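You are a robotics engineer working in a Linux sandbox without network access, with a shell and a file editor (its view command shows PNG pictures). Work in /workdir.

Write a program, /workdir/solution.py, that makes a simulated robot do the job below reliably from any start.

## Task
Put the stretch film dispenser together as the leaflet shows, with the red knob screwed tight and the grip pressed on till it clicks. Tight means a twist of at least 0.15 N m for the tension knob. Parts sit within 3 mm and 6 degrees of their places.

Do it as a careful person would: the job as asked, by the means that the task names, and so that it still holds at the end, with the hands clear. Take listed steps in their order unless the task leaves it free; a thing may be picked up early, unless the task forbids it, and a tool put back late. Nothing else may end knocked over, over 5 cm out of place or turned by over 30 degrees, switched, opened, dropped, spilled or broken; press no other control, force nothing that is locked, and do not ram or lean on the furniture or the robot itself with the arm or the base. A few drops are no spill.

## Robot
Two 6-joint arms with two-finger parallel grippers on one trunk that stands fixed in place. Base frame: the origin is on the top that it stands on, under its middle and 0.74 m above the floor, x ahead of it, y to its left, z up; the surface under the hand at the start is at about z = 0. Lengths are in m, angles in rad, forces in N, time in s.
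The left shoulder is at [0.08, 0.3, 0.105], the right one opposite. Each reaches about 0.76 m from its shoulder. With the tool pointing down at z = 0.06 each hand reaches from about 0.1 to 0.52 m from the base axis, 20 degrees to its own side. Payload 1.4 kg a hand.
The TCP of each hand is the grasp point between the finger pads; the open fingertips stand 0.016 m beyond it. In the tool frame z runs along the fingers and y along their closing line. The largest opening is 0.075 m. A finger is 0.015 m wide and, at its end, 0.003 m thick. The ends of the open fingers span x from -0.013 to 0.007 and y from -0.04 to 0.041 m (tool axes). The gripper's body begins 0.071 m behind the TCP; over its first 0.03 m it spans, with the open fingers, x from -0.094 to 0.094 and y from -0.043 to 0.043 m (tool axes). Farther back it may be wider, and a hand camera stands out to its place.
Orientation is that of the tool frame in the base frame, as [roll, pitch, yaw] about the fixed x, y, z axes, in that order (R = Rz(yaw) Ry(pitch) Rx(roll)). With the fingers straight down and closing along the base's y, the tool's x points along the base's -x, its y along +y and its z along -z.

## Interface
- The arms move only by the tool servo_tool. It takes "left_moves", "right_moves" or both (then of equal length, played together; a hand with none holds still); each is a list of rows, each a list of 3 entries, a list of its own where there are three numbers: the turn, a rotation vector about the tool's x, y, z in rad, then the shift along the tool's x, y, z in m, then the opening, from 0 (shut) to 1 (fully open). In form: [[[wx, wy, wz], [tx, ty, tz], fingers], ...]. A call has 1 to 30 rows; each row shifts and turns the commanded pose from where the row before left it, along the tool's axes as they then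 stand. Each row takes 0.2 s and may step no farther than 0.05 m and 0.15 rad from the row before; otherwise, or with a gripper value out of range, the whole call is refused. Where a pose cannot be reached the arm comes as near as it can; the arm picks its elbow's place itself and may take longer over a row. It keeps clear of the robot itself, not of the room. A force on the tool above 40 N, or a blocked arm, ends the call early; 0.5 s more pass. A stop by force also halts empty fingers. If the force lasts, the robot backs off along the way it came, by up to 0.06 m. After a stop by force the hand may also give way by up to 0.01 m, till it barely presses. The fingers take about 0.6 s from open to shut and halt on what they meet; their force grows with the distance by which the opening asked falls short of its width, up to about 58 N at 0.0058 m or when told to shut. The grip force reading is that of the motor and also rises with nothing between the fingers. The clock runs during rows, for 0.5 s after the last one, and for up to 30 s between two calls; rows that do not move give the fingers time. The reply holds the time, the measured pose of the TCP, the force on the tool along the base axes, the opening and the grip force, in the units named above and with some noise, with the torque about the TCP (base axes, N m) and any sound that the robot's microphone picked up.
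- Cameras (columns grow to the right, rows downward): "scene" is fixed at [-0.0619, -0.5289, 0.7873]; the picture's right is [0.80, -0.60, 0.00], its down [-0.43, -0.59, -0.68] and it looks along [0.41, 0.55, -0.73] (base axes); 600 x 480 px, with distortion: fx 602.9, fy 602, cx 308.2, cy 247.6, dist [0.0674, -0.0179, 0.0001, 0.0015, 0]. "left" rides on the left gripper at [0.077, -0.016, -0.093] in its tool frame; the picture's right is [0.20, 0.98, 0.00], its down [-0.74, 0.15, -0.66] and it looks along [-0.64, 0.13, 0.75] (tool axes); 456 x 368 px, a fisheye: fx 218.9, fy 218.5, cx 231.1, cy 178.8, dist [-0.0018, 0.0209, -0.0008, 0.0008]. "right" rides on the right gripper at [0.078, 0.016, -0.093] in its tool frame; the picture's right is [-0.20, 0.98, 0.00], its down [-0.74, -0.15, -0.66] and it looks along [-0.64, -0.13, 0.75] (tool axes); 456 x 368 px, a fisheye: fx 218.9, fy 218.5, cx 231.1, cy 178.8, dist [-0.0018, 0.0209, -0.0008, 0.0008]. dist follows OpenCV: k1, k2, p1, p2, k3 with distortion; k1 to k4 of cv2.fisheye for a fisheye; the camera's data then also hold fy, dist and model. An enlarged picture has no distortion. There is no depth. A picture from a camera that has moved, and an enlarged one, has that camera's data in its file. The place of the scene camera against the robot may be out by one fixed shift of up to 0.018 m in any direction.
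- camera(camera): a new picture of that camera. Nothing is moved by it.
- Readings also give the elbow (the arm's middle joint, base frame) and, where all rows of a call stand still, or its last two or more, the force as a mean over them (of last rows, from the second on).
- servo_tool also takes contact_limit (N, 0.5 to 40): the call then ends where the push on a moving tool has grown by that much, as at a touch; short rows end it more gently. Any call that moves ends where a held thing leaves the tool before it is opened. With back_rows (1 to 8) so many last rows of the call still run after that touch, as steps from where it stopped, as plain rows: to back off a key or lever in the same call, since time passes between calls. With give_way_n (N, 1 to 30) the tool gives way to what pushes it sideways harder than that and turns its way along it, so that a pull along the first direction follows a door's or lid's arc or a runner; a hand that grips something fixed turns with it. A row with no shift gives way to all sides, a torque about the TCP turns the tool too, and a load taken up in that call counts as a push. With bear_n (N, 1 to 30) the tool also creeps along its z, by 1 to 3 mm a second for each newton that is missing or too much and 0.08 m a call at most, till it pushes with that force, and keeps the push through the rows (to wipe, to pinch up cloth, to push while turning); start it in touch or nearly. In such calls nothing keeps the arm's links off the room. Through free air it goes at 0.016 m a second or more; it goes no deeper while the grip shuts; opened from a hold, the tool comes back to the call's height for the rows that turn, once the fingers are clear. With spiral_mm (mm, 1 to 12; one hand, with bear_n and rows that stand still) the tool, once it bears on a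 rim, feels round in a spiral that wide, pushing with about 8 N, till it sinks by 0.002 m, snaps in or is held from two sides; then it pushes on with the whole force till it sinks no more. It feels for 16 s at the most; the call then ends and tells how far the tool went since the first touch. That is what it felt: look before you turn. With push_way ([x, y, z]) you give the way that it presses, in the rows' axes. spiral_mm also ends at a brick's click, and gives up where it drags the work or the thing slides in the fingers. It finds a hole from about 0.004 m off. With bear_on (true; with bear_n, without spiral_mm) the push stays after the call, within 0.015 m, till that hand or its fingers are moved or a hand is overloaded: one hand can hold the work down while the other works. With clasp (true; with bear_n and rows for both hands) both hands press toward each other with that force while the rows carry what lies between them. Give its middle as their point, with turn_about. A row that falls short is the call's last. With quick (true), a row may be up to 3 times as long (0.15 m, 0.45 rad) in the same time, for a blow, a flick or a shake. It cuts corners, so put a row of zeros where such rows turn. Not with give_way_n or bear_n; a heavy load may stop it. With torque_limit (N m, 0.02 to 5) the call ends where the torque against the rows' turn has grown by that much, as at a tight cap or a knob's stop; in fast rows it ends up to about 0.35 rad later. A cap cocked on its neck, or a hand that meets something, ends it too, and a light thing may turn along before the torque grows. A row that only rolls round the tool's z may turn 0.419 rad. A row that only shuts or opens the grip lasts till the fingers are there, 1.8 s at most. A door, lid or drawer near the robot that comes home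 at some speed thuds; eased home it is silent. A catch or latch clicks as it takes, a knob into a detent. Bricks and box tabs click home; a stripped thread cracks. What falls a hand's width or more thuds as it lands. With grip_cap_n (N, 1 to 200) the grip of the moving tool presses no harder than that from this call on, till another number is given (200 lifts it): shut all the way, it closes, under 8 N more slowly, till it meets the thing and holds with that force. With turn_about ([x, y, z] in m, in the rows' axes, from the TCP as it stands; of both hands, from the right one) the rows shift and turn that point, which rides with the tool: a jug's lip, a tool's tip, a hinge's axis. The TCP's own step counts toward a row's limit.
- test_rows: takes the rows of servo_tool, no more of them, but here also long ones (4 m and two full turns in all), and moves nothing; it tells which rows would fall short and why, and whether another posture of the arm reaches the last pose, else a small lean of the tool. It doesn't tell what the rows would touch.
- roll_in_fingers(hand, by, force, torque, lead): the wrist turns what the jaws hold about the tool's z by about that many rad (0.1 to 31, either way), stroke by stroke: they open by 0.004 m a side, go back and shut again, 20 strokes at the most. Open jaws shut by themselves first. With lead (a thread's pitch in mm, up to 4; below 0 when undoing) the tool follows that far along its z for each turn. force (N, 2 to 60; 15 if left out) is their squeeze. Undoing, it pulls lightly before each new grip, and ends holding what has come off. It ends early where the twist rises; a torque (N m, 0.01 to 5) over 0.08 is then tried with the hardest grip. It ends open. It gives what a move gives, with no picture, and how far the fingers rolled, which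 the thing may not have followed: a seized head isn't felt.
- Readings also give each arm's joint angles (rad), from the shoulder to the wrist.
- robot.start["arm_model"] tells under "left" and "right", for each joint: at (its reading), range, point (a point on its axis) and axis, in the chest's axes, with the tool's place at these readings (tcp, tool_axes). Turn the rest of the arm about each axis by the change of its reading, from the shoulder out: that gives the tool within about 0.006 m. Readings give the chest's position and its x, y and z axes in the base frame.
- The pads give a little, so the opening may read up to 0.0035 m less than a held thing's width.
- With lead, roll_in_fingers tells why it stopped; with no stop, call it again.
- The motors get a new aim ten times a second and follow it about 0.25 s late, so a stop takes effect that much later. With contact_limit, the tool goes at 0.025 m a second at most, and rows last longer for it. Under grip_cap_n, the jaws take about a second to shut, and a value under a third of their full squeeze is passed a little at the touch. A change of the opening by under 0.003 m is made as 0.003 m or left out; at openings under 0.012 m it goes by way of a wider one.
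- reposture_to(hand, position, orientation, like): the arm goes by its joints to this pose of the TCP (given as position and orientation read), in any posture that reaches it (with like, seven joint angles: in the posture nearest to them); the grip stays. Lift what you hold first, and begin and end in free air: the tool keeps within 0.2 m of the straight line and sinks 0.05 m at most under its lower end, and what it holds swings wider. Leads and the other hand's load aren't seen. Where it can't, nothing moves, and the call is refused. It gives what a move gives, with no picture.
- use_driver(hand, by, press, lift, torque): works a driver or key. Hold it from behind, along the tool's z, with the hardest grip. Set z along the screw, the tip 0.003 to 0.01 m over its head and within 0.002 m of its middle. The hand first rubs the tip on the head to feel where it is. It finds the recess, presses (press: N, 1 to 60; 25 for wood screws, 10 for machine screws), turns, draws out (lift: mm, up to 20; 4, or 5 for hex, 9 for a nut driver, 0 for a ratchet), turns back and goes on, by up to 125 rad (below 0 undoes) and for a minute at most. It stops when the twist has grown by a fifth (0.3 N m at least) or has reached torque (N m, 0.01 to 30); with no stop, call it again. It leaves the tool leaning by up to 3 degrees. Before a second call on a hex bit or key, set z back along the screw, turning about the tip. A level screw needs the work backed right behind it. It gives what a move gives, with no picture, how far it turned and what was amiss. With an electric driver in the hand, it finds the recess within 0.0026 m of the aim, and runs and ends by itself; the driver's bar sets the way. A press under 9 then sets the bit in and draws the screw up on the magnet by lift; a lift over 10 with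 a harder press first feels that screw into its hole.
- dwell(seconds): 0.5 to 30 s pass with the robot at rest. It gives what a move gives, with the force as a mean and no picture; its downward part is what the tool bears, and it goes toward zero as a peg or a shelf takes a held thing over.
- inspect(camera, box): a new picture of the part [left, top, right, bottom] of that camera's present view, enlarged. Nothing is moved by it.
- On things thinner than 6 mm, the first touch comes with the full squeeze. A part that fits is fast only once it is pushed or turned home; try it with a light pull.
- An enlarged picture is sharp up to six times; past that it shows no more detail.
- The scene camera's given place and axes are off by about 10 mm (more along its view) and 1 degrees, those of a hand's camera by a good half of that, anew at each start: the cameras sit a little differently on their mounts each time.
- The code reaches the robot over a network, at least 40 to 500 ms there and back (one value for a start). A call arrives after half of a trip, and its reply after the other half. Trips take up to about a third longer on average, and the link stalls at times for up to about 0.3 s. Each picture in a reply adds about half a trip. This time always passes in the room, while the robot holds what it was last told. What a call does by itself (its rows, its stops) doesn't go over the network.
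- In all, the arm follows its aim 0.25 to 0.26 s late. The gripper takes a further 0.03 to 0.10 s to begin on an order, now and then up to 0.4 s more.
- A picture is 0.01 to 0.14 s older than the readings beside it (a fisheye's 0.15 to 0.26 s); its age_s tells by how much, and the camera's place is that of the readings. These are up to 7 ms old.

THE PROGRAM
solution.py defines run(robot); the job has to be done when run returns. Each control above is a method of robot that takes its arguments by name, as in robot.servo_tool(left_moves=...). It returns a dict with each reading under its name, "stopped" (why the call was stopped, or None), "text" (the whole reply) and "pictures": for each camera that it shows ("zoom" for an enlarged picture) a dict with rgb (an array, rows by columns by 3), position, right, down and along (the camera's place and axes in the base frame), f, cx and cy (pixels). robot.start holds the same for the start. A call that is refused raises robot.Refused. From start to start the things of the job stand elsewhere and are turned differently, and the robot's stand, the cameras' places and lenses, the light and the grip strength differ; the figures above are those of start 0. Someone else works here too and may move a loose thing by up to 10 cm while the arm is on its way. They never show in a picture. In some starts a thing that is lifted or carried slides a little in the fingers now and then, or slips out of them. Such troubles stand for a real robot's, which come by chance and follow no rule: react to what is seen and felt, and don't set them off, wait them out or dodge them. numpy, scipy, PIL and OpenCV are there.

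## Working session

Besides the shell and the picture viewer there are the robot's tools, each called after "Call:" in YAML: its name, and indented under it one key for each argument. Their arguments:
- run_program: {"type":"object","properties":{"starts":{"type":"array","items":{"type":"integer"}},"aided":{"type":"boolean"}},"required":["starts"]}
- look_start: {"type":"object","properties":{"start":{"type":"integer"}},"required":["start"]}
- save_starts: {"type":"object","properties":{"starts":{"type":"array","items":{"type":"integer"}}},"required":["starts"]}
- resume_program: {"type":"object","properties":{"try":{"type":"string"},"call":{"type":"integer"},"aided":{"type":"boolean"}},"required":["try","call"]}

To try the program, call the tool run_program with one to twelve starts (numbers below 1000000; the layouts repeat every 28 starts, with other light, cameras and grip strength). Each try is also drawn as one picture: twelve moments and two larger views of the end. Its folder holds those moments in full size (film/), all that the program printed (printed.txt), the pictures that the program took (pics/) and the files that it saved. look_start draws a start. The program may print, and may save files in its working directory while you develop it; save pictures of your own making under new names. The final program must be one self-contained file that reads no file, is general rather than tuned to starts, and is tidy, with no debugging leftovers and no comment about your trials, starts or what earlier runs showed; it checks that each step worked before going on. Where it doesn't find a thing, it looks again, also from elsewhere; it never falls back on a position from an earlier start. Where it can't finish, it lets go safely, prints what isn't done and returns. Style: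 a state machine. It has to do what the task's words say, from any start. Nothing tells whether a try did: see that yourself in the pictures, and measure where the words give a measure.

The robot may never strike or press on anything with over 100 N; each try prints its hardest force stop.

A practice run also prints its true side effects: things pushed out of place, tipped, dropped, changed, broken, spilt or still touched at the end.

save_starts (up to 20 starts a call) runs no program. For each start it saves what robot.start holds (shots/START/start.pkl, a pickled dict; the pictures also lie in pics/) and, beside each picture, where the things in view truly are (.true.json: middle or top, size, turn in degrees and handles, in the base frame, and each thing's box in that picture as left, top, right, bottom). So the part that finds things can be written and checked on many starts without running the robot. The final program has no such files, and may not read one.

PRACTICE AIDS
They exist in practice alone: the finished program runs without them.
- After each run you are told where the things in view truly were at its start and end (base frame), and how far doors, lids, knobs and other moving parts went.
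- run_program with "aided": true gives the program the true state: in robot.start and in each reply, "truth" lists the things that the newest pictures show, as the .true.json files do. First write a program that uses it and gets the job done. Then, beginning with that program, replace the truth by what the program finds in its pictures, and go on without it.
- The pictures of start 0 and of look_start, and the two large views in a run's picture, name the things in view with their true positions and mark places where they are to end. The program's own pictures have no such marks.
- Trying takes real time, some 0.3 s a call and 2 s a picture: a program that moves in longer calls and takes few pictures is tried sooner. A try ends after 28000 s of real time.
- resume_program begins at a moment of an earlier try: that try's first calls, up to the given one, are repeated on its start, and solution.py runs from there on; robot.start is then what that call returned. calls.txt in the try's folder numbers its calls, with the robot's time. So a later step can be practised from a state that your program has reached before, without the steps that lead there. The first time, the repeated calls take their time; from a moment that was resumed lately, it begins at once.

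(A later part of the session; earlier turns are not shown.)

```bash
cd /workdir && sed -n 1,360p src/g_job.py
```

```text
# ---------------------------------------------------------------- the job

MOST_STEPS, MOST_SETBACKS = 300, 20
TIGHT = 0.48
FAR = 0.58
TIGHT_ROOMS = (0.0, -0.003, -0.006)

# A way to grip a part: its pose on the board, its pose in the hand, and the opening of the fingers.
Grasp = namedtuple("Grasp", "kind arm place held opening")


class Job:
    """A state machine: each state does one step, checks it and gives the next state."""

    def __init__(self, robot):
        self.robot, readings = robot, dict(robot.start)
        self.left, self.right = self.arms = [Arm(robot, readings, side) for side in ("left", "right")]
        self.room = Room()
        self.sights = []
        self.frame = self.kind = self.arm = self.spin = self.knob = None
        self.tight = False
        self.troubles, self.setbacks, self.picks = (Setback, robot.Refused), 0, 0

    def run(self):
        state = self.rise
        for _ in range(MOST_STEPS):
            try:
                state = state()
            except self.troubles as trouble:
                print("Setback:", trouble)
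                self.setbacks += 1
                state = self.recover if self.setbacks <= MOST_SETBACKS else None
            if state is None:
                break
        self.finish()

    # ---- looking

    def cover(self, arm, view, kind=None, T=None):
        """What may hide a thing at T, or else all that is known, as bodies in the camera's axes."""
        def in_front(points, by):
            eye = view.camera[:2, 3]
            return T is None or norm(points[..., :2] - eye).min() < norm(apply(T, kind.middle)[:2] - eye) - by

        bodies = [body for other, U in self.room.loose.items() if other is not kind
                  for body in bodies_of(other.shape, U) if in_front(body, 0.02)]
        if self.room.frame is not None and kind is not FRAME:
            standing = frame_shape(self.room.fitted)[0 if T is None else 1:]
            bodies += [body for body in bodies_of(standing, self.room.frame) if in_front(body.mean(axis=0), 0.01)]
        for holder in self.arms:
            if holder.load not in (None, kind):
                bodies += bodies_of(holder.load.shape, holder.tool @ holder.held)
        return view.fingers + [apply(inv(view.camera), b) for b in bodies]

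    def see_frame(self, arm, T, rough=False, behind=()):
        """Fit the frame, which stands near T, maybe behind some bodies; None if it is not seen well."""
        shape = frame_shape(self.room.fitted)
        view = arm.look(np.vstack(bodies_of(shape, T))[::5], 0.035 if rough else 0.008)
        if view is None:
            return None
        cover = self.cover(arm, view, FRAME, T) + [apply(inv(view.camera), body) for body in behind]
        if rough:
            fits = [match(view, shape, U, U, [0.03] * 3 + [0.08, 0.08, 0.2], cover, 0.06, 0.25)
                    for U in (T, T @ pose(R=rot(Z * np.pi)))]
        else:
            fits = [match(view, shape, T, T, [0.005] * 3 + [0.012, 0.012, 0.02], cover, reach) for reach in (0.02, 0.05, 0.09)]
        best = max(fits, key=lambda fit: fit.support)
        best.sight = (self.arms.index(arm), view.joints, inv(view.camera) @ best.pose)
        return best if best.support > 0.6 and best.points > 80 else None

    def see_rod(self, arm):
        """Fit the bare part of the held part's rod alone; None if it is not seen well."""
        kind, T = arm.load, self.room.frame
        shape = [(tone, body) for tone, body in frame_shape(self.room.fitted) if tone == "steel" and body[0, 0] * kind.rod_x > 0]
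        view = arm.look(np.vstack(bodies_of(shape, T)), 0.012) if shape else None
        if view is None:
            return None
        tip, cover = T @ seat_of(kind, kind.rod_top), self.cover(arm, view, FRAME, T)
        across = unit(np.cross(tip[:3, 3] - view.camera[:3, 3], Z))
        shifts = [pose(across * shift) for shift in np.arange(-9, 9.1, 1.5) * MM]
        best = max((match(view, shape, S @ T, S @ tip, [0.003] * 3 + [0.01, 0.01, 0.001], cover, 0.015) for S in shifts),
                   key=lambda fit: fit.support)
        return best if best.support > 0.68 and best.points > 40 else None

    def see_loose(self, arm, kind, poses):
        """Measure a loose part that rests near one of these poses and note where it is; tells whether it was there."""
        view = arm.look(apply(poses[0], kind.corners), 0.015)
        fit = view and match_resting(view, kind, poses, self.cover(arm, view, kind, poses[0]))
        if fit:
            self.room.loose[kind] = fit.pose
        return bool(fit)

    def see_neighbours(self, arm, kind):
        """Measure anew the loose parts that are near this one."""
        loose = self.room.loose
        for other in [other for other in loose if other is not kind]:
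            if norm(apply(loose[other], other.middle) - apply(loose[kind], kind.middle)) < 0.15:
                self.see_loose(arm, other, [loose[other]])

    def see_load(self, arm):
        """Measure how the part sits in the fingers; tells whether it is there."""
        kind, tool = arm.load, arm.tool
        view = arm.look(apply(tool @ arm.held, kind.corners), 0.008)
        if view is None or abs(arm.width - kind.width) > 0.008:
            return False
        fits = [match(view, arm.load_shape, view.tool @ arm.held, view.tool @ pose(TIP), [0.008, 0.002, 0.008, 0.015, 0.12, 0.015],
                      view.fingers, reach) for reach in (0.025, 0.08)]
        best = max(fits, key=lambda fit: fit.support)
        if best.support > 0.5:
            arm.held = inv(view.tool) @ best.pose
        return best.support > 0.5 or stands_out(view, kind.tone, bodies_of(kind.shape, inv(arm.mount) @ arm.held), view.fingers)

    def see_from_side(self, arm, T):
        """The pose in the frame of the part that an arm holds near T, as the other arm's camera sees it."""
        kind, watcher = arm.load, self.other(arm)
        frame = self.see_frame(watcher, self.room.frame)
        view = frame and watcher.look(apply(frame.pose @ T, kind.corners), 0.012)
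        if not view:
            return None
        expected = frame.pose @ T
        cover = view.fingers + bodies_of(finger_shape(arm.width), inv(view.camera) @ expected @ inv(arm.held))
        fit = max((match(view, arm.load_shape, expected, expected, [0.003] * 3 + [0.05, 0.05, 0.02], cover, reach)
                   for reach in (0.015, 0.04)), key=lambda fit: fit.support)
        return inv(frame.pose) @ fit.pose if fit.support > 0.6 and fit.points > 30 else None

    def see_fitted(self, arm, kind):
        """How far above its seat a part is; None if it is not seen near it."""
        frame = self.see_frame(arm, self.room.frame, behind=bodies_of(kind.shape, self.room.frame @ seat_of(kind)))
        seat = (frame.pose if frame else self.room.frame) @ seat_of(kind)
        view = arm.look(apply(seat, kind.corners), 0.02)
        if view is None:
            return None
        cover, sideways = self.cover(arm, view, kind, seat), 0.0007 if frame else 0.004
        shape = [("steel", body) for _, body in (kind.shape[-1:] if kind is ORANGE_PLUG else kind.shape)]
        fit = max((match(view, shape, raised(seat, up), raised(seat, up), [sideways, sideways, 0.003, 0.01, 0.01, 0.01], cover, 0.012)
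                   for up in np.arange(-0.003, 0.021, 0.003)), key=lambda fit: fit.support)
        return (inv(seat) @ fit.pose)[2, 3] if fit.support > 0.55 and fit.points > 40 else None

    def see_knob(self, arm):
        """Measure where the knob is on the spindle and how its lobes stand; tells whether it was seen."""
        view = arm.look(apply(self.knob, KNOB.corners), 0.008)
        shape = [("steel", body) for _, body in KNOB.shape]
        guesses = [self.knob @ pose(R=rot(Z * turn * DEG)) for turn in (0, -20, 20)]
        fit = view and max((match(view, shape, T, T, [0.002, 0.002, 0.003, 0.015, 0.015, 0.15], view.fingers, reach)
                            for T in guesses for reach in (0.015, 0.035)), key=lambda fit: fit.support)
        if fit and fit.support > 0.55:
            self.knob = levelled(fit.pose, KNOB.middle)
        return bool(fit and fit.support > 0.55)

    def scan(self, arm, kinds):
        """Look for parts in a wide picture from where the hand is."""
        view = arm.look()
        for kind in kinds:
            self.room.loose.pop(kind, None)
        for kind in kinds:
            any(self.see_loose(arm, kind, poses) for poses in sightings(view, kind, self.cover(arm, view)))

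    def lookouts(self, attempt):
        """Take the hands in turn to places that overlook the board; each attempt has other places."""
        reach, yaws = ((0.26, (10, -35)), (0.32, (-55, -12, 30)), (0.22, (45, -5, -50)))[attempt % 3]
        for arm in self.arms:
            for yaw in np.array(yaws) * DEG * arm.outward:
                place = pose(arm.base * [1, 1, 0] + reach * level(yaw), tool_axes(yaw, 15 * DEG))
                self.use(arm)
                self.room.travel(arm, self.room.aloft(arm, place, 0.235))
                yield arm

    # ---- moving

    def park(self, arm, yaw=25, reach=0.24, lean=28):
        yaw = arm.outward * yaw * DEG
        home = self.room.aloft(arm, pose(arm.base * [1, 1, 0] + reach * level(yaw), tool_axes(yaw, lean * DEG)), 0.26)
        if norm(arm.tool[:3, 3] - home[:3, 3]) > 0.03:
            self.room.travel(arm, home)

    def use(self, arm):
        """Take the other arm out of this one's way."""
        other = self.other(arm)
        if other.tool[1, 3] * other.outward < 0.3:
            self.park(other)
        self.arm = arm

    def other(self, arm):
        return self.left if arm is self.right else self.right

    def watch(self, arm, target):
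        """Bring the other arm's camera to where it sees a point from the side of this arm's own camera."""
        watcher = self.other(arm)
        hand = apply(arm.tool, np.vstack([HAND_POINTS, finger_points(FULL_OPENING)]))
        own = unit(target - (arm.tool @ arm.mount)[:3, 3])
        watcher.opening = FULL_OPENING
        for choice in (((0.26, 0.31), (32, 42), [(28, 0)]), ((0.21, 0.26), (22, 32, 42, 55), product((28, 14), (0, -18, 18)))):
            best = (0, None)
            for T in self.room.vantages(watcher, target, *choice, 0.025):
                sight = target - (T @ watcher.mount)[:3, 3]
                apart = norm(apply(T, np.vstack([HAND_POINTS, TIP]))[:, None] - hand).min()
                merit = min(abs(np.cross(own, unit(sight))[2]), 0.75) - norm(sight) + min(watcher.slack(T), 0.4) / 4
                if apart > 0.06 and merit > best[0]:
                    best = (merit, T)
            if best[1] is not None:
                return self.room.travel(watcher, best[1])

    def sight_in(self, arm, mouth):
        """Measure the held part against its rod at this height; each camera is trusted across its line of sight."""
        arm.pause()
        self.check_load(arm)
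        fit = self.see_frame(arm, self.room.frame) or self.see_rod(arm)
        if fit:
            self.room.frame = levelled(fit.pose, seat_of(arm.load, mouth)[:3, 3])
        to_frame = inv(self.room.frame)
        own = to_frame @ arm.tool @ arm.held
        side = self.see_from_side(arm, own)
        if side is not None:
            lines = [unit(own[:3, 3] - (to_frame @ a.tool @ a.mount)[:3, 3]) for a in (arm, self.other(arm))]
            along = [np.outer(line, line) for line in lines]
            shift = [np.eye(3) - 0.97 * along[0] if fit else 0.03 * np.eye(3), np.eye(3) - 0.97 * along[1]]
            turn = [A + 0.1 * np.eye(3) for A in along]
            move = np.linalg.solve(sum(shift), shift[1] @ (side[:3, 3] - own[:3, 3]))
            lean = np.linalg.solve(sum(turn), turn[1] @ rotvec(swing(own[:3, 2], side[:3, 2])))
            arm.held = inv(to_frame @ arm.tool) @ pose(own[:3, 3] + move, rot(lean) @ own[:3, :3])

    def check_load(self, arm):
        if not self.see_load(arm):
            raise Setback(f"the {arm.load.name} does not sit well in the hand")

    def on_rod(self, height, aside=(0, 0, 0)):
        """The tool's pose that has the held part on its rod, with its foot at this height."""
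        return self.room.frame @ pose(aside) @ seat_of(self.kind, height) @ self.spin @ inv(self.arm.held)

    def foot(self):
        """Where the held part's foot is in the frame, counted from the foot of its rod."""
        return (inv(self.room.frame @ seat_of(self.kind, 0)) @ self.arm.tool @ self.arm.held)[:3, 3]

    def enter(self, mouth, depth):
        """Ease the held part this far over the tip at this height; where it catches, lift it and aim anew."""
        arm = self.arm
        for attempt in range(7):
            for _ in range(3):
                arm.line(self.on_rod(mouth + 0.015), 0.007, rest=1)
                self.sight_in(arm, mouth)
                off = inv(self.on_rod(self.foot()[2]) @ arm.held) @ arm.tool @ arm.held
                if norm(off[:3, 3]) < 0.004 and norm(off[:2, 2]) < 3 * DEG:
                    break
            aim, aside = arm.aim, 0.0013 * level(attempt * 2.4) * (attempt > 1)
            for height in mouth + np.linspace(0.011, -depth, 2 + int((0.011 + depth) / 0.004)):
                arm.line(self.on_rod(height, aside), 0.003)
                for radius in (0.003, 0.005):
                    if self.foot()[2] > height + 0.004 > mouth - 0.02 and height < mouth - 0.006:
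                        arm.wiggle(radius)
                if self.foot()[2] > height + 0.008:
                    break
            if self.foot()[2] < mouth - depth / 2:
                return
            arm.retrace(aim, 0.005)
        raise Setback(f"the {self.kind.name} does not go onto its rod")

    def lower(self, end):
        """Lower the held part along its rod, which may guide it a little aside; tells whether it got to this height."""
        arm, start = self.arm, self.foot()[2]
        for height in np.linspace(start, end, 2 + int((start - end) / 0.015))[1:]:
            aim = arm.aim
            arm.line(self.on_rod(height, np.clip(self.foot(), -0.0008, 0.0008) * [1, 1, 0]), 0.005)
            if self.foot()[2] > height + 0.009:
                arm.wiggle(0.004)
            if self.foot()[2] > height + 0.009:
                arm.retrace(aim, 0)
                return False
        return True

    def hover(self, kind, grasp, T, above):
        """The grasp, raised till the fingertips are this far above the part."""
        return raised(grasp, apply(T, kind.corners)[:, 2].max() + above - apply(grasp, TIP)[2])

    def overlook(self, arm, kind, grasp, T):
        """The pose over a grasp from which the part is looked at first."""
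        return self.room.aloft(arm, grasp, self.hover(kind, grasp, T, 0.05)[2, 3])

    def grasps(self, arm, kind, T, least=0.003):
        """Ways to grip a part that rests at T with at least this much room, best first; after failed picks their order varies."""
        room, options, found = self.room, [], []
        bearing = arm.bearing(T[:3, 3])
        if lies(T):
            point = apply(T, Z * kind.tip)
            for yaw in (heading(T[:3, 2]), heading(-T[:3, 2])):
                for tilt in np.array([0, -10, 10, -20, 20, -30, 32, 44]) * DEG:
                    R = tool_axes(yaw, tilt)
                    tip = point + R[:, 2] * (kind.width / 2 - 0.005 - 0.006 * abs(tilt)) / np.cos(tilt)
                    options.append((T, pose(tip - R @ TIP, R), abs(tilt) / DEG / 10))
        else:
            for spin in np.arange(0, 360, 60 if kind is KNOB else 12) * DEG:
                spun = T @ pose(R=rot(Z * spin))
                turn = abs(wrap(heading(spun[:3, 0]) - bearing)) / DEG
                for tilt in np.r_[kind.tilt + np.array([0, -4, 6, 12]) * DEG, np.array([2, 12, 44]) * DEG] if turn < 105 else []:
                    R = tool_axes(0, tilt)
                    options.append((spun, spun @ pose(Z * kind.tip - R @ TIP, R), turn / 25 + abs(tilt - kind.tilt) / DEG / 5))
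        chance = np.random.default_rng(self.picks)
        for spun, grasp, awkward in options:
            poses = [grasp, raised(grasp, 0.035), self.hover(kind, grasp, T, 0.008)]
            for opening, merit in ((kind.opening, 0), (kind.width + 0.009, -8)):
                clear = min(room.clearance(arm, U, opening, [kind]) for U in poses)
                over = self.overlook(arm, kind, grasp, T) if clear > least else None
                if over is not None and room.clearance(arm, over, opening, [kind]) > 0.008:
                    merit += min(clear, 0.016) / MM - awkward + chance.normal() * np.clip(self.picks - 2, 0, 4)
                    found.append((merit, Grasp(kind, arm, spun, inv(grasp) @ spun, opening)))
                    break
        return [grasp for _, grasp in sorted(found, key=lambda pair: -pair[0])]

    def placings(self, arm, kind, held, poses, skip=()):
        """The free spins about the vertical for these poses of a held part, best first."""
        found = []
        for spin in np.arange(0, 360, 8) * DEG:
            tools = [turn_about(T[:3, 3], rot(Z * spin)) @ T @ inv(held) for T in poses]
            slack = min(arm.slack(T) for T in tools)
            if slack > 0.1:
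                turn = abs(wrap(facing(tools[0]) - arm.bearing(tools[0][:3, 3])))
                clear = min(self.room.clearance(arm, T, kind.opening, skip) for T in tools)
                if clear > 0.003:
                    found.append((min(clear, 0.025) * 1000 - turn / DEG / 10 + min(slack, 0.25) * 20, spin))
        return [pose(R=rot(Z * spin)) for _, spin in sorted(found, reverse=True)]

    def plan_fitting(self, arm, kind, held):
        """The spin with which a part so held can go over its rod; None if there is none."""
        heights = (kind.rod_top + 0.03, max(kind.seat, kind.rod_top - 0.05))
        poses = [self.room.frame @ seat_of(kind, height) for height in heights]
        return next(iter(self.placings(arm, kind, held, poses, self.room.fitted)), None)

    def fitter(self, kind):
        return self.right if kind is GRIP else self.left

    def fitting_grasps(self, kind, T):
        """The grasps of a part that rests at T with which it can be fitted."""
        arm = self.fitter(kind)
        near = norm((apply(T, kind.middle) - arm.base)[:2]) < FAR
        return (g for g in (self.grasps(arm, kind, T)[:20] if near else []) if self.plan_fitting(g.arm, kind, g.held) is not None)

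    def any_grasps(self, kind, *rooms):
        return (g for least in rooms for arm in (self.right, self.left) for g in self.grasps(arm, kind, self.room.loose[kind], least)[:10])

    def choices(self):
        """What may be picked now, best first. Parts that the roll would box in, or that are in the way, are moved aside."""
        kind, loose = self.kind, self.room.loose
        spindle = apply(self.room.frame, X * SPINDLE_X)
        for other in PARTS[PARTS.index(ROLL) + 1:] if kind is ROLL else []:
            if norm((apply(loose[other], other.middle) - spindle)[:2]) < 0.1:
                yield from self.any_grasps(other, 0.003, *TIGHT_ROOMS)
        yield from self.fitting_grasps(kind, loose[kind])
        yield from self.any_grasps(kind, 0.003)
        for other in sorted(set(loose) - {kind}, key=lambda other: norm(loose[other][:3, 3] - loose[kind][:3, 3])):
            if norm(loose[other][:3, 3] - loose[kind][:3, 3]) < 0.17:
                yield from self.any_grasps(other, 0.003)
        yield from self.any_grasps(kind, *TIGHT_ROOMS)

    def plan_pick(self):
        """The best grasp to which there is a free way."""
        for most_lack in (0.006, 0.02):
            for grasp in self.choices():
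                kind, arm, T, held, arm.opening = grasp
                if self.room.route(arm, self.overlook(arm, kind, T @ inv(held), T))[1] < most_lack:
                    return grasp
        raise Setback(f"the {self.kind.name} cannot be gripped where it is")
```

```bash
cd /workdir && sed -n 361,720p src/g_job.py
```

```text
    def plan_relay(self, arm, kind):
        """A pose on the board for the held part, from which it can be fitted."""
        room, rest = self.room, resting_poses(kind)[0]
        if lies(rest):
            rest = rest @ pose(R=rot(Z * heading(arm.held[2, :3])))
        spots = [room.frame[:3, 3] * [1, 1, 0] + [x, y, 0] for x in np.arange(-0.06, 0.1, 0.03) for y in np.arange(-0.26, -0.1, 0.03)]
        spots.sort(key=lambda p: 0.1 * norm(p - self.fitter(kind).base) - min(room.gap(p[None] + Z * 0.017), 0.085))
        for spot in spots:
            T = pose(spot) @ rest
            for spin in self.placings(arm, kind, arm.held, [T, raised(T, 0.04)])[:None if lies(rest) else 1]:
                turned = [turn_about(T[:3, 3], spin[:3, :3] @ rot(Z * more * DEG)) @ T for more in (0, -20, 20)]
                if all(any(self.fitting_grasps(kind, U)) for U in turned):
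                    return turned[0]
        raise Setback(f"there is no room to set the {kind.name} down")

    def at_knob(self, yaw):
        R = tool_axes(yaw, KNOB.tilt)
        return pose(self.knob[:3, 3] + Z * KNOB.tip - R @ TIP, R)

    def knob_yaws(self):
        """The headings with which the left hand can stand at the knob."""
        yaws = self.left.bearing(self.knob[:3, 3]) + np.arange(-70, 71) * DEG
        return yaws[[self.left.slack(self.at_knob(yaw)) > 0.07 for yaw in yaws]]

    def swing_round(self, goal):
        """Swing the open hand round the knob to this heading."""
        start = facing(self.left.tool)
        self.left.follow([self.at_knob(yaw) for yaw in np.linspace(start, goal, int(abs(goal - start) / 0.13) + 2)[1:]], rest=1)

    def twist_knob(self, sink):
        """Turn the held knob clockwise as far as the arm can, or till it is tight; tells whether it is tight."""
        arm, start = self.left, self.knob @ inv(self.left.held)
        idle = arm.read("ft_torque")[2]

        def turned(angle):
            return raised(turn_about(self.knob[:3, 3], rot(-Z * angle)) @ start, -sink * min(1, 4 * angle))

        def angle_now():
            return -heading((arm.tool @ inv(start))[:3, 0])

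        most = 0
        while most < 120 * DEG and arm.slack(turned(most + DEG)) > 0.075:
            most += DEG
        free = arm.follow([turned(a) for a in np.linspace(0, most, int(most / 0.13) + 2)[1:]], rest=2, torque_limit=0.3)
        load = arm.read("ft_torque")[2] - idle
        for step in range(16 if load > 0.2 or not free else 0):
            if load > TIGHT or angle_now() > most + DEG or (step > 4 and load < 0.15):
                break
            arm.line(turned(angle_now() + 3 * DEG), rest=2)
            load = arm.read("ft_torque")[2] - idle
        self.knob = pose(self.knob[:3, 3], rot(-Z * angle_now()) @ self.knob[:3, :3])
        return load > TIGHT

    def clicked(self):
        return any("snap" in sound or "click" in sound for arm in self.arms for sound in arm.sounds)

    def missing(self):
        held = [arm.load for arm in self.arms]
        return [kind for kind in (ROLL, KNOB, COLLAR, ORANGE_PLUG, DISC, GRIP, BLACK_PLUG)
                if kind not in self.room.things() and kind not in held]

    def lift_clear(self, arm):
        """Raise the fingertips, or the held part, over the rod that they are at; elsewhere lean and draw in if need be."""
        T = arm.tool
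        low = apply(T, [TIP] if arm.load is None else apply(arm.held, arm.load.corners))[:, 2].min()
        near = self.room.frame is not None and self.room.gap(T[None, :3, 3], self.room.loose) < 0.04
        rise = max(0.035, BOARD + self.kind.rod_top + 0.02 - low) if near else 0.05
        goals = [] if near and arm.load else [self.room.aloft(arm, pose(-inward * level(arm.bearing(T[:3, 3]))) @ T, T[2, 3] + rise)
                                              for inward in ((0,) if near else (0, 0.02, 0.05))]
        arm.line(next((goal for goal in goals if goal is not None), raised(T, rise)), 0.012, rest=1)

    # ---- states

    def rise(self):
        for arm in self.arms:
            start = arm.tool
            for height, lean in ((0.17, 13), (0.24, 24)):
                arm.line(pose([start[0, 3], start[1, 3], height], tool_axes(0, lean * DEG)))
        return self.learn_fingers

    def learn_fingers(self):
        """See where the fingertips truly are in each hand's picture, against another background if need be."""
        for arm in self.arms:
            for yaw, reach, lean in ((25, 0.24, 28), (0, 0.27, 35), (45, 0.24, 45), (-20, 0.22, 25), (10, 0.3, 55)):
                self.park(arm, yaw, reach, lean)
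                if fit_fingers(arm):
                    break
            else:
                raise Setback(f"the {arm.side} fingers were not made out")
        return self.find_frame

    def find_frame(self):
        for attempt in range(3):
            for arm in self.lookouts(attempt):
                view = arm.look()
                for T, in sightings(view, FRAME, view.fingers):
                    fit = self.see_frame(arm, T, rough=True)
                    if fit:
                        self.sights = [fit.sight]
                        self.room.frame, _ = calibrate(self.arms, self.sights, fit.pose)
                        self.room.floor = BOARD + ROLL.height
                        return self.learn_arms
        raise Setback("the frame was not found")

    def learn_arms(self):
        """Look at the frame from many sides, to learn how the arms truly stand."""
        room = self.room
        for k, arm in enumerate(self.arms):
            self.use(arm)
            poses = room.vantages(arm, apply(room.frame, Z * 0.05), (0.22, 0.27, 0.33), (10, 20, 30, 42), [(17, 0)], 0.045)
            been = [joints for j, joints, _ in self.sights if j == k]
            while poses and sum(sight[0] == k for sight in self.sights) < 6:
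                novelty = [min([norm(arm.joints(T) - q) for q in been], default=0) for T in poses]
                room.travel(arm, poses.pop(int(np.argmax(novelty))))
                been.append(arm.joints(arm.tool))
                fit = self.see_frame(arm, room.frame, rough=True)
                if fit and fit.pose[:3, 0] @ room.frame[:3, 0] > 0.9:
                    self.sights.append(fit.sight)
                    room.frame, _ = calibrate(self.arms, self.sights, room.frame)
        self.frame = room.frame
        return self.survey

    def survey(self):
        """Look over the board till each part's place is known."""
        self.room.floor = BOARD + (ROLL.height if ROLL in self.missing() else 0.05)
        for attempt in range(3):
            for arm in self.lookouts(attempt):
                self.scan(arm, self.missing())
                if not self.missing():
                    return self.choose
        raise Setback("not found: " + ", ".join(kind.name for kind in self.missing()))

    def choose(self):
        """Go on with what the leaflet shows next."""
        room = self.room
        room.frame, room.floor = self.frame, BOARD
        if KNOB in room.fitted and not self.tight:
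            return self.reach_knob
        if GRIP in room.fitted:
            return None if self.clicked() else self.press
        kind = next(kind for kind in PARTS if kind not in room.fitted)
        self.kind, self.picks = kind, self.picks * (kind is self.kind)
        return self.survey if self.missing() else self.pick

    def pick(self):
        room = self.room
        self.picks += 1
        kind, arm, T, held, opening = self.plan_pick()
        self.use(arm)
        room.travel(arm, self.overlook(arm, kind, T @ inv(held), T))
        for above in (0.008, None):
            if not self.see_loose(arm, kind, [T]):
                arm.line(self.overlook(arm, kind, T @ inv(held), T), rest=1)
                self.scan(arm, [kind])
                raise Setback(f"the {kind.name} was not seen where it had been")
            if norm(room.loose[kind][:3, 3] - T[:3, 3]) > 0.015:
                return self.choose
            T = room.loose[kind]
            grasp = T @ inv(held)
            if above:
                self.see_neighbours(arm, kind)
                if room.clearance(arm, grasp, opening, [kind]) < 0:
                    raise Setback(f"there is too little room round the {kind.name}")
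                arm.line(self.hover(kind, grasp, T, above), 0.012, rest=1)
        arm.come_down(grasp)
        arm.held = inv(arm.tool) @ T
        del room.loose[kind]
        arm.shut(kind, kind.squeeze)
        arm.line(raised(arm.tool, 0.035), 0.008, rest=1)
        self.check_load(arm)
        return self.carry

    def carry(self):
        """Fit the held part if this hand can; else set it down where it can be taken better."""
        arm, kind = self.arm, self.arm.load
        self.spin = self.plan_fitting(arm, kind, arm.held) if kind is self.kind and arm is self.fitter(kind) else None
        return self.relay if self.spin is None else self.thread

    def relay(self):
        arm, kind, room = self.arm, self.arm.load, self.room
        self.use(arm)
        T = self.plan_relay(arm, kind)
        room.travel(arm, raised(T, 0.035) @ inv(arm.held))
        self.check_load(arm)
        arm.line(raised(T, 0.008) @ inv(arm.held), 0.008)
        arm.line(raised(T, -0.003) @ inv(arm.held), 0.004)
        room.loose[kind] = T
        arm.open(kind.opening)
        arm.line(self.hover(kind, arm.tool, T, 0.015), 0.012)
        return self.choose

    def thread(self):
        """Lower the part over its rod as far as the hand can follow it, and let it go."""
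        arm, kind, room, top = self.arm, self.kind, self.room, self.kind.rod_top
        self.left.sounds, self.right.sounds = [], []
        self.use(arm)
        room.travel(arm, self.on_rod(top + 0.03))
        self.watch(arm, apply(room.frame, [kind.rod_x, 0, top + 0.015]))
        self.enter(top, 0.008 if kind is KNOB else 0.013)
        if kind is KNOB:
            return self.start_knob
        if kind is ROLL:
            self.lower(BLACK_PLUG.seat + BLACK_PLUG.height + 0.03)
            self.enter(BLACK_PLUG.seat + BLACK_PLUG.height, 0.015)
        end = self.foot()[2]
        while end > kind.seat and room.clearance(arm, self.on_rod(end - 0.001), kind.opening, room.fitted) > 0.007:
            end -= 0.001
        if not self.lower(end) and self.foot()[2] > top - 0.02:
            raise Setback(f"the {kind.name} sticks on its rod")
        arm.open(kind.opening)
        if kind is GRIP:
            arm.line(self.on_rod(top + 0.03), 0.012, rest=1)
        else:
            self.lift_clear(arm)
        return self.check_seat

    def check_seat(self):
        """See that the part has come to rest in its place."""
        kind, room = self.kind, self.room
        for arm in (self.other(self.arm), self.arm):
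            up = self.see_fitted(arm, kind)
            if up is not None and up < (0.02 if kind is GRIP else 0.003):
                room.fitted.append(kind)
                return self.choose
        return self.survey

    def start_knob(self):
        """Give the knob its first turn, so that the thread takes it."""
        arm = self.left
        self.knob = self.on_rod(self.foot()[2]) @ arm.held
        self.room.fitted.append(KNOB)
        self.twist_knob(0.003)
        arm.open(KNOB.opening)
        self.lift_clear(arm)
        return self.reach_knob

    def reach_knob(self):
        arm, room = self.left, self.room
        self.use(arm)
        arm.opening = KNOB.opening
        for turn in (0, 0.5, -0.5):
            yaw = arm.bearing(self.knob[:3, 3]) + turn
            room.travel(arm, room.aloft(arm, self.at_knob(yaw), self.at_knob(yaw)[2, 3] + 0.035))
            if self.see_knob(arm):
                arm.line(self.at_knob(yaw), 0.008)
                return self.grip_knob
        room.fitted.remove(KNOB)
        raise Setback("the knob is not on the spindle")

    def grip_knob(self):
        """Go back round the knob and take it by two flats."""
        arm, first = self.left, self.knob_yaws().max()
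        self.swing_round(first)
        self.see_knob(arm)
        yaw = first - (first - heading(self.knob[:3, 0]) + 4 * DEG) % (60 * DEG) + 4 * DEG
        self.swing_round(min(yaw, first))
        arm.held = inv(self.at_knob(min(yaw, first))) @ self.knob
        arm.shut(KNOB, KNOB.squeeze)
        return self.turn_knob

    def turn_knob(self):
        arm = self.left
        tight = self.twist_knob(0.0005)
        arm.open(KNOB.opening)
        if not tight:
            return self.grip_knob
        self.see_knob(arm)
        self.lift_clear(arm)
        if (inv(self.room.frame) @ self.knob)[2, 3] > KNOB.seat + 0.004:
            raise Setback("the knob sticks before it is down")
        self.tight = True
        return self.choose

    def press(self):
        """Push the rubber grip down with the shut fingertips till it clicks."""
        room, arm = self.room, self.left
        self.use(arm)
        seat = room.frame @ seat_of(GRIP)
        for tilt in range(8, 40, 4):
            R = tool_axes(0, tilt * DEG)
            touch = pose(Z * GRIP.height - R @ TIP, R)
            spins = self.placings(arm, GRIP, inv(touch), [seat, raised(seat, 0.04)], [GRIP])
            if spins:
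                break
        else:
            raise Setback("the top of the rubber grip cannot be reached")
        arm.opening = FULL_OPENING
        room.travel(arm, raised(seat, 0.04) @ spins[0] @ touch)
        fit = self.see_frame(arm, room.frame)
        if fit:
            room.frame = levelled(fit.pose, [POST_X, 0, POST_TOP])
        seat = room.frame @ seat_of(GRIP)
        arm.open(0)
        for up in (0.015, 0.008):
            arm.line(raised(seat, up) @ spins[0] @ touch, 0.005)
        aim = arm.aim
        for _ in range(18):
            arm.line(raised(arm.tool, -0.005), rest=2)
            if arm.read("wrist_force")[2] > (15 if self.clicked() else 33):
                break
        arm.retrace(aim, 0.025)
        arm.open(FULL_OPENING)
        if not self.clicked():
            raise Setback("the rubber grip has not clicked")
        return self.choose

    def recover(self):
        """Get the working hand into free air and go on from what is known."""
        arm, room = self.arm, self.room
        if self.frame is None:
            return self.learn_fingers if room.frame is None else self.learn_arms
        if arm.load is KNOB and KNOB in room.fitted:
            arm.open(KNOB.opening)
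        if room.flight(arm, arm.tool) < 0.015:
            self.lift_clear(arm)
        if arm.load and self.see_load(arm):
            return self.carry
        if arm.load:
            arm.open(FULL_OPENING)
        return self.choose

    def finish(self):
        """Set down what is still held, take the hands away and tell what is not done."""
        for arm in self.arms:
            try:
                if arm.load and arm.load not in self.room.fitted:
                    self.lift_clear(arm)
                    self.relay()
            except self.troubles:
                arm.play([arm.row(pose(arm.tool[2, :3] * -0.01))] * 25, contact_limit=6)
            try:
                arm.open(arm.opening)
                if self.room.flight(arm, arm.tool) < 0.015:
                    self.lift_clear(arm)
                self.park(arm)
            except self.troubles as trouble:
                print("Setback:", trouble)
        undone = [f"the {kind.name} is not fitted" for kind in PARTS if kind not in self.room.fitted]
        undone += ["the knob is not tight"] * (not self.tight) + ["the grip has not clicked"] * (not self.clicked())
        print("Not done: " + "; ".join(undone) if undone else "The dispenser is put together.")


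def run(robot):
    Job(robot).run()
```

```bash
cd /workdir && cat dev.py ed.py plan_test.py build.py ov.py cl.py sm.py; ls; ls runs | tail -15
```

```text
import pickle,glob,time
from build import core,snaps
exec(core)
np.set_printoptions(precision=1,suppress=True,linewidth=170)
from mont import mont
def load(run,n=None,first=None):
    S=snaps(run); D=pickle.load(open(glob.glob(f'runs/{run}*')[0]+'/dump.pkl','rb'))
    class R: start=(snaps(first) if first else S)[0]['start']; Refused=KeyError
    job=Job(R); s=[q for q in S if n is None or q['n']<=n][-1]; K={q.name:q for q in PARTS}; K[None]=None
    for a,d in zip(job.arms,s['arms']): vars(a).update(d); a.load=K[d['load']]
    vars(job.room).update(s['room']); job.room.loose={K[q]:v for q,v in s['room']['loose'].items()}; job.room.fitted=[K[q] for q in s['room']['fitted']]
    vars(job).update(s['job']); job.kind=K[s['kind']]; job.arm=s['arm'] and getattr(job,s['arm'])
    for d in D:
        if (n is None or d['n']<=n) and 'left_position' in d['r']: job.left.readings.update(d['r'])
    return job,{d['n']:d for d in D}
def view_of(job,D,n):
    d=D[n]; arm=getattr(job,d['kw']['camera'])
    class Rb:
        camera=inspect=staticmethod(lambda **k:{'pictures':{arm.side:list(d['r']['pictures'].values())[0]}})
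    old=arm.robot; arm.robot=Rb; v=arm.look(); arm.robot=old; return arm,v
def overlay(view,shape,T,cover=(),name=''):
    im=np.ascontiguousarray(view.rgb[:,:,::-1]).copy(); hid=view.mask(cover,2+int(0.006*view.f[0]))
    for tone,P,uv,n in outline(view,shape,inv(view.camera)@T,hid):
        off,cl=find_edges(view,tone,uv,n,3)
        for p,o,c in zip(uv,off,cl): cv2.circle(im,tuple((p*4).astype(int)),3,(0,255,0) if abs(o)<1.5 and c>.3 else (0,0,255),-1,cv2.LINE_AA,2)
    cv2.putText(im,name,(3,14),0,0.5,(0,255,255),1); return im
def sub(f,a,b,n=1):
    f='src/'+f if not f.startswith(('src','hooks','extra')) else f
    s=open(f).read(); assert a in s,(f,a); open(f,'w').write(s.replace(a,b,n))
def between(f,a,b,new):
    f='src/'+f if not f.startswith(('src','hooks','extra')) else f
    s=open(f).read(); i=s.index(a); j=s.index(b,i+1) if b else len(s); open(f,'w').write(s[:i]+new+s[j:])
from dev import *
from tr import truth
import sys
def setup(s):
    class R: start=pickle.load(open(f'shots/{s}/start.pkl','rb')); Refused=KeyError
    job=Job(R); T=truth(s); room=job.room; room.floor=BOARD
    fy=T[FRAME.name]['centre'][1]
    job.frame=room.frame=pose([.325,fy,BOARD])
    for k in PARTS:
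        t=T.get(k.name)
        if t is None: print('unseen',k.name); continue
        rest=resting_poses(k)[0]; c=np.array(t['centre'])*[1,1,0]
        room.loose[k]=pose(c,rot(Z*(t['yaw']*DEG if k is not GRIP else s*1.1)))@rest
    for a in job.arms: put(a,pose(a.base*[1,1,0]+.24*level(a.outward*25*DEG)+Z*.26,tool_axes(a.outward*25*DEG,28*DEG)))
    return job
def put(a,T): a.readings[a.side+'_position']=T[:3,3]; a.readings[a.side+'_orientation']=Rotation.from_matrix(T[:3,:3]).as_euler('xyz')
if __name__=='__main__':
  for s in map(int,sys.argv[1:]) if sys.argv[1:] else range(20):
    job=setup(s); room=job.room; out=[]; t0=time.time()
    try:
        for kind in PARTS:
            job.kind=kind
            for it in range(5):
                if kind not in room.loose: break
                k,arm,T,held,op=job.plan_pick(); del room.loose[k]; arm.held=held
                cl=room.clearance(arm,T@inv(held),op)
                direct=k is kind and arm is job.fitter(k) and job.plan_fitting(arm,k,held) is not None
                out.append(f'{k.name.split()[0][:3]}{arm.side[0].upper()}{cl*1e3:.0f}'+('' if direct else '>'))
                if not direct: room.loose[k]=job.plan_relay(arm,k)
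            room.fitted.append(kind)
    except Setback as e: out.append(str(e))
    print(s,round(room.frame[1,3],3),' '.join(out),f'{time.time()-t0:.0f}s')
"""build.py [final] | build.py resume RUN CALL : concatenates src into solution.py"""
import glob,sys,pickle,zlib,base64,re
core=''.join(open(f).read() for f in sorted(glob.glob('src/*.py')))
def snaps(run):
    f=open(glob.glob(f'runs/{run}*')[0]+'/snap.pkl','rb'); out=[]
    while True:
        try: out.append(pickle.load(f))
        except EOFError: return out
if __name__=='__main__':
    if sys.argv[1:2]==['final']: open('solution.py','w').write(core); sys.exit()
    res=None
    if sys.argv[1:2]==['resume']:
        S=snaps(sys.argv[2]); first=(snaps(sys.argv[4]) if len(sys.argv)>4 else S)[0]['start']
        first['pictures']={k:{**v,'rgb':v['rgb']*0} for k,v in first['pictures'].items()}
        s=[q for q in S if q['n']==int(sys.argv[3])][-1]; s['start']=None
        res=base64.b64encode(zlib.compress(pickle.dumps((first,s)))).decode(); print('resume in',s['state'])
    states=re.findall(r'    def (\w+)\(self\):',core[core.index('# ---- states'):]); states=[s for s in states if s!='missing']
    extra=open('extra.py').read() if glob.glob('extra.py') else ''
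    open('solution.py','w').write(core+'\n'+extra+f'\nRESUME={res!r}\nSTATES={states!r}\n'+open('hooks.py').read())
import sys,glob
from mont import mont
run=glob.glob(f'runs/{sys.argv[1]}*')[0]
fs=[f for n in sys.argv[4:] for f in sorted(glob.glob(f'{run}/{int(n):03d}_*.jpg'))]
import cv2
mont([cv2.imread(f) for f in fs],'v/a.png',int(sys.argv[2]),float(sys.argv[3]))
"""compact log: cl.py RUN from to  (one token per move)"""
import sys,glob,re
L=re.sub(r" ?\['head pan[^']*'\]",'',open('runs/'+sys.argv[1]+'/log.txt').read()).split('\n')
i=next(k for k,l in enumerate(L) if re.search(sys.argv[2],l)); n=int(sys.argv[3]); out=''; cnt=0
for l in L[i:]:
    m=re.match(r' #(\d+) \S+ (\w) (\S+) n\d+ .*?\[([^\]]*)\] F \[([^\]]*)\] Tz (\S+) w (\S+) \S+(.*)',l)
    if m:
        last=m
        if not re.search("line|wig|retrace",m[3]) or len(sys.argv)>4: out+=f' |{m[1]}{m[2]} {m[3].split("<")[0]} z{m[4].split()[-1]} F({m[5].replace(" ","")}) T{m[6]}{m[8].rstrip()}'
        elif m[8].strip(): out+=f' |{m[1]}{m[8]}'
    elif 'miss' in l:
        f=re.search(r'foot \[(.*)\]',l)
        if f: out+=(" W(" if "wig" in l else " (")+','.join(f[1].split())+f' F{last[5].split()[-1]})'
    elif l.startswith(('==','!!','   fused')) or 'see_fitted' in l or ' NO ' in l:
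        out+='\n'+re.sub(r' +',' ',l)[:130]; cnt+=1
        if cnt>=n: break
print(out)
"""summary of runs: sm.py RUN"""
import sys,glob,re
for d in sorted(glob.glob(f'runs/{sys.argv[1]}*'),key=lambda d:int(d.split('start')[1])):
    L=open(d+'/log.txt').read().split('\n'); out=[]; st=''; n=0; strokes=0; tr=[]
    for l in L:
        m=re.match(r'== (\w+) (.*?) ?(left|right)? call (\d+)',l)
        if m:
            st=m[1]; k=m[2].split()[0][:3] if m[2].strip() else ''
            if st=='turn_knob': strokes+=1
            elif st in ('pick','relay','survey','press','recover'): out.append({'pick':k,'relay':'>','survey':'S','press':'P','recover':'R'}[st]+(f'@{m[4]}' if st in('pick','survey') else ''))
        elif l.startswith('!!') and 'put together' not in l: out.append('['+l[3:].replace('Setback: ','')[:60]+']')
        elif 'wiggle foot' in l: out.append('w')
        elif ' retrace<enter' in l: out.append('AGAIN')
        elif 'Traceback' in l: out.append('TRACEBACK')
        elif 'heard' in l: out.append(re.search(r'#\d+',l)[0]+re.search(r'heard: ([^\']*)',l)[1])
        elif ' NO ' in l and st not in ('survey','find_frame','learn_arms'): out.append('no:'+l.split()[0])
        elif re.match(r' #\d+',l) and re.search(r'stop|reach|blocked|left the',l.split(' w ')[-1]) and 'twist_knob' not in l: out.append('STOP'+l.split()[0])
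    print(d[5:],' '.join(out),'| strokes',strokes,L[-2][:30])
V.pkl
b_shapes0.py
bel.py
build.py
cam0.py
cl.py
creep.py
creep2.py
creep3.py
dev.py
dims.py
e1.py
e2.py
e3.py
e4.py
ed.py
em.py
extra.py
fing.py
fing2.py
fr.py
fric.py
hooks.py
kin0.py
lg.sh
lib0.py
lib1.py
mont.py
off1.py
ov.py
pics
plan_rand.py
plan_test.py
rod.py
runs
shots
show.py
sm.py
solution.py
sq.py
src
start0
stops.py
t1.py
t11.py
t2.py
t8.py
tr.py
v
vis0.py
017_start6
017_start7
017_start8
018_start1
018_start10
018_start12
018_start13
018_start14
018_start15
018_start16
018_start17
018_start18
018_start19
018_start7
018_start9
```

```bash
cd /workdir && cp -r src v/src_018 && cat extra.py | head; grep -n "see_loose" runs/018_start15/log.txt | cut -c1-170 | tail -12; grep -n "knob" runs/018_start17/log.txt | grep -E "see_loose|see_load|!!" | cut -c1-200 | head -24; ls runs/018_start17 | grep -v jpg; nproc
```

```text
739:486_see_loose NO 0.69 n88  right rubber grip [256.9 139.3  32.8] shift [ -84.9 -132.3    2.5] up -0.0 tilt [55.1 15.5] err [-138.2  404.1    2.3] ttilt 91
740:487_see_loose NO 0.00 n0  right rubber grip [ 329.8 -253.    30.3] shift [-0.  0. -0.] up -0.0 tilt [-26.3  50.9] err [-143.4   45.8   -0.1] ttilt 91
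741:488_see_loose NO 0.45 n55  right rubber grip [416.7 164.7  28.6] shift [ 8.  30.3 -1.7] up -0.0 tilt [22.3 52.7] err [ -9.9 465.3  -1.9] ttilt 91
742:489_see_loose NO 0.36 n51  right rubber grip [326.2 194.   26. ] shift [ 0.  18.7 -4.3] up -0.0 tilt [-54.9  16.2] err [-174.5  459.6   -5.2] ttilt 91
749:493_see_loose NO 0.10 n16  left rubber grip [162.6 647.8  31.8] shift [ 11.7 147.8   1.5] up -0.0 tilt [ -2.5 -57.2] err [-287.8  842.9    1.3] ttilt 91
750:494_see_loose NO 0.06 n4  left rubber grip [ 475.7 -119.1   34.3] shift [ 42.9 -69.8   4. ] up -0.0 tilt [-45.1  35.3] err [-15.6 164.8   3.8] ttilt 91
751:495_see_loose NO 0.17 n41  left rubber grip [332.6 161.   30.9] shift [-86.8 -68.2   0.6] up -0.0 tilt [42.5 38.4] err [-74.6 447.9   0.6] ttilt 91
752:496_see_loose NO 0.39 n79  left rubber grip [368.  181.   29.5] shift [-22.4 -39.3  -0.8] up -0.0 tilt [24.1 51.9] err [-56.8 480.9  -0.9] ttilt 91
754:499_see_loose NO 0.05 n6  left rubber grip [369.1 475.   31.6] shift [26.4 23.7  1.3] up -0.0 tilt [-42.5 -38.4] err [-119.7  688.1    1.2] ttilt 91
755:500_see_loose ok 0.70 n129  left rubber grip [ 493.4 -192.1   30.4] shift [60.6 80.4  0.1] up -0.0 tilt [-27.6 -50.2] err [18.9  9.7 -0.2] ttilt 91
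760:503_see_loose ok 0.87 n190  right rubber grip [ 488.7 -188.4   26.3] shift [-4.7  3.7 -4.1] up -0.0 tilt [-28.  -49.9] err [13.8 13.7 -4.3] ttilt 91
763:505_see_loose ok 0.86 n161  right rubber grip [ 489.2 -187.9   26.9] shift [0.5 0.5 0.6] up -0.0 tilt [-28.1 -49.9] err [14.3 14.2 -3.3] ttilt 91
64:046_see_loose NO 0.44 n50  left tension knob [540.5 -24.4  31.7] shift [-12.8  -0.6  19.7] up 0.0 tilt [21.5 53.1] err [173.2 167.1   6.7] ttilt 0
73:056_see_loose ok 0.95 n139  left tension knob [ 371.4 -192.    14.6] shift [ -6.9   9.4 -22.4] up 1.0 tilt [0.1 0. ] err [ -0.6 -11.9   2.1] ttilt 0
435:272_see_loose ok 0.97 n174  right tension knob [ 367.2 -201.1   10.1] shift [-4.1 -9.1 -4.5] up 1.0 tilt [0.2 0.3] err [ -4.7 -21.   -2.4] ttilt 0
439:275_see_loose ok 0.92 n170  right tension knob [ 365.7 -201.1   10.1] shift [-1.5  0.   0. ] up 1.0 tilt [0.5 0.3] err [ -6.2 -21.   -2.4] ttilt 0
447:280_see_load ok 0.86 n114  right tension knob held [ 1.2  0.5 20.4] axis [-22.4  -0.2] err [ -6.6 -18.8  -1.3] ttilt 1
451:282_see_load ok 0.85 n112  right tension knob held [ 1.4  0.6 20.2] axis [-22.4  -0.4] err [  1.6 -12.9  -0.7] ttilt 1
464:290_see_loose ok 0.96 n166  left tension knob [284.7 -35.6  13.9] shift [6.5 2.9 1.9] up 1.0 tilt [0.1 0.2] err [  7.7 -11.6   1.4] ttilt 0
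467:292_see_loose ok 0.93 n170  left tension knob [283.9 -35.4  13.5] shift [-0.8  0.2 -0.4] up 1.0 tilt [0.3 0.2] err [  7.  -11.4   1. ] ttilt 0
479:299_see_load ok 0.81 n110  left tension knob held [ 1.4 -0.4 21.2] axis [-22.3   0.2] err [  5.7 -11.2   2.2] ttilt 0
483:!! Setback: the tension knob is not in the hand
488:303_see_loose NO 0.55 n47  left tension knob [542.8 -13.3   9.5] shift [-13.3 -15.3 -24. ] up 1.0 tilt [ 0. -0.] err [244.8 -47.3  -9. ] ttilt 90
490:306_see_loose NO 0.36 n56  left tension knob [315.5  30.6  39.9] shift [-2.7  1.3  6.4] up 0.0 tilt [-57.   -5.5] err [ 5.  -4.6  9. ] ttilt 90
493:310_see_loose NO 0.41 n52  right tension knob [537.7   0.1  38.5] shift [-5.1 -9.2 26.5] up -1.0 tilt [0. 0.] err [239.7 -33.9  -5. ] ttilt 90
495:313_see_loose NO 0.46 n72  right tension knob [311.1  10.9  40.6] shift [-0.9 -2.7  7.1] up -0.0 tilt [-57.1   5.2] err [  0.6 -22.    9.6] ttilt 90
496:314_see_loose NO 0.37 n40  right tension knob [565.9  10.4  39.9] shift [11.9  3.  27.9] up -1.0 tilt [ 0. -0.] err [267.9 -23.6  -3.6] ttilt 90
499:318_see_loose NO 0.38 n62  left tension knob [316.4  25.4  40. ] shift [ 4.   8.6 28. ] up 0.0 tilt [-56.4 -10.1] err [  6.1 -10.8   9. ] ttilt 90
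500:319_see_loose NO 0.31 n44  left tension knob [535.8   0.   44.2] shift [-33.   18.8   7.2] up -0.0 tilt [  9.8 -56.4] err [240.  -46.3  13.2] ttilt 90
502:322_see_loose NO 0.37 n60  left tension knob [544.3 -10.8  56.2] shift [-9.5 -9.1 22.7] up -1.0 tilt [ 0.  -0.1] err [246.3 -44.8  12.7] ttilt 90
505:327_see_loose NO 0.32 n53  right tension knob [312.6  15.9  41.9] shift [-1.7 -1.9  8.4] up 0.0 tilt [-56.1  11.5] err [  2.4 -15.6  11. ] ttilt 90
506:328_see_loose NO 0.28 n38  right tension knob [556.3  -0.   12. ] shift [ -1.5  -5.4 -25. ] up 1.0 tilt [-0.  0.] err [258.2 -34.   -6.5] ttilt 90
508:331_see_loose ok 0.81 n113  right tension knob [316.5  11.7  31. ] shift [-0.6 -6.6 -2.5] up -0.0 tilt [-57.1   4.3] err [  6.1 -21.3   0. ] ttilt 90
513:334_see_loose NO 0.32 n56  left tension knob [317.9  23.   33.5] shift [ 1.3 11.3  2.5] up -0.0 tilt [-55.7 -13.4] err [  7.7 -13.9   2.5] ttilt 90
516:337_see_loose NO 0.37 n65  left tension knob [310.6  22.3  40.8] shift [-0.3 -1.2 28.8] up -1.0 tilt [-0.2  0.2] err [ 12.6 -11.6  -2.7] ttilt 90
517:338_see_loose NO 0.33 n57  left tension knob [501.1  11.7  54.1] shift [-65.2   5.1  20.6] up -0.0 tilt [ 28.9 -49.5] err [209.4 -33.1  23.1] ttilt 90
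calls.txt
dump.pkl
film
film.png
log.txt
pics
printed.txt
snap.pkl
solution.py
2
```

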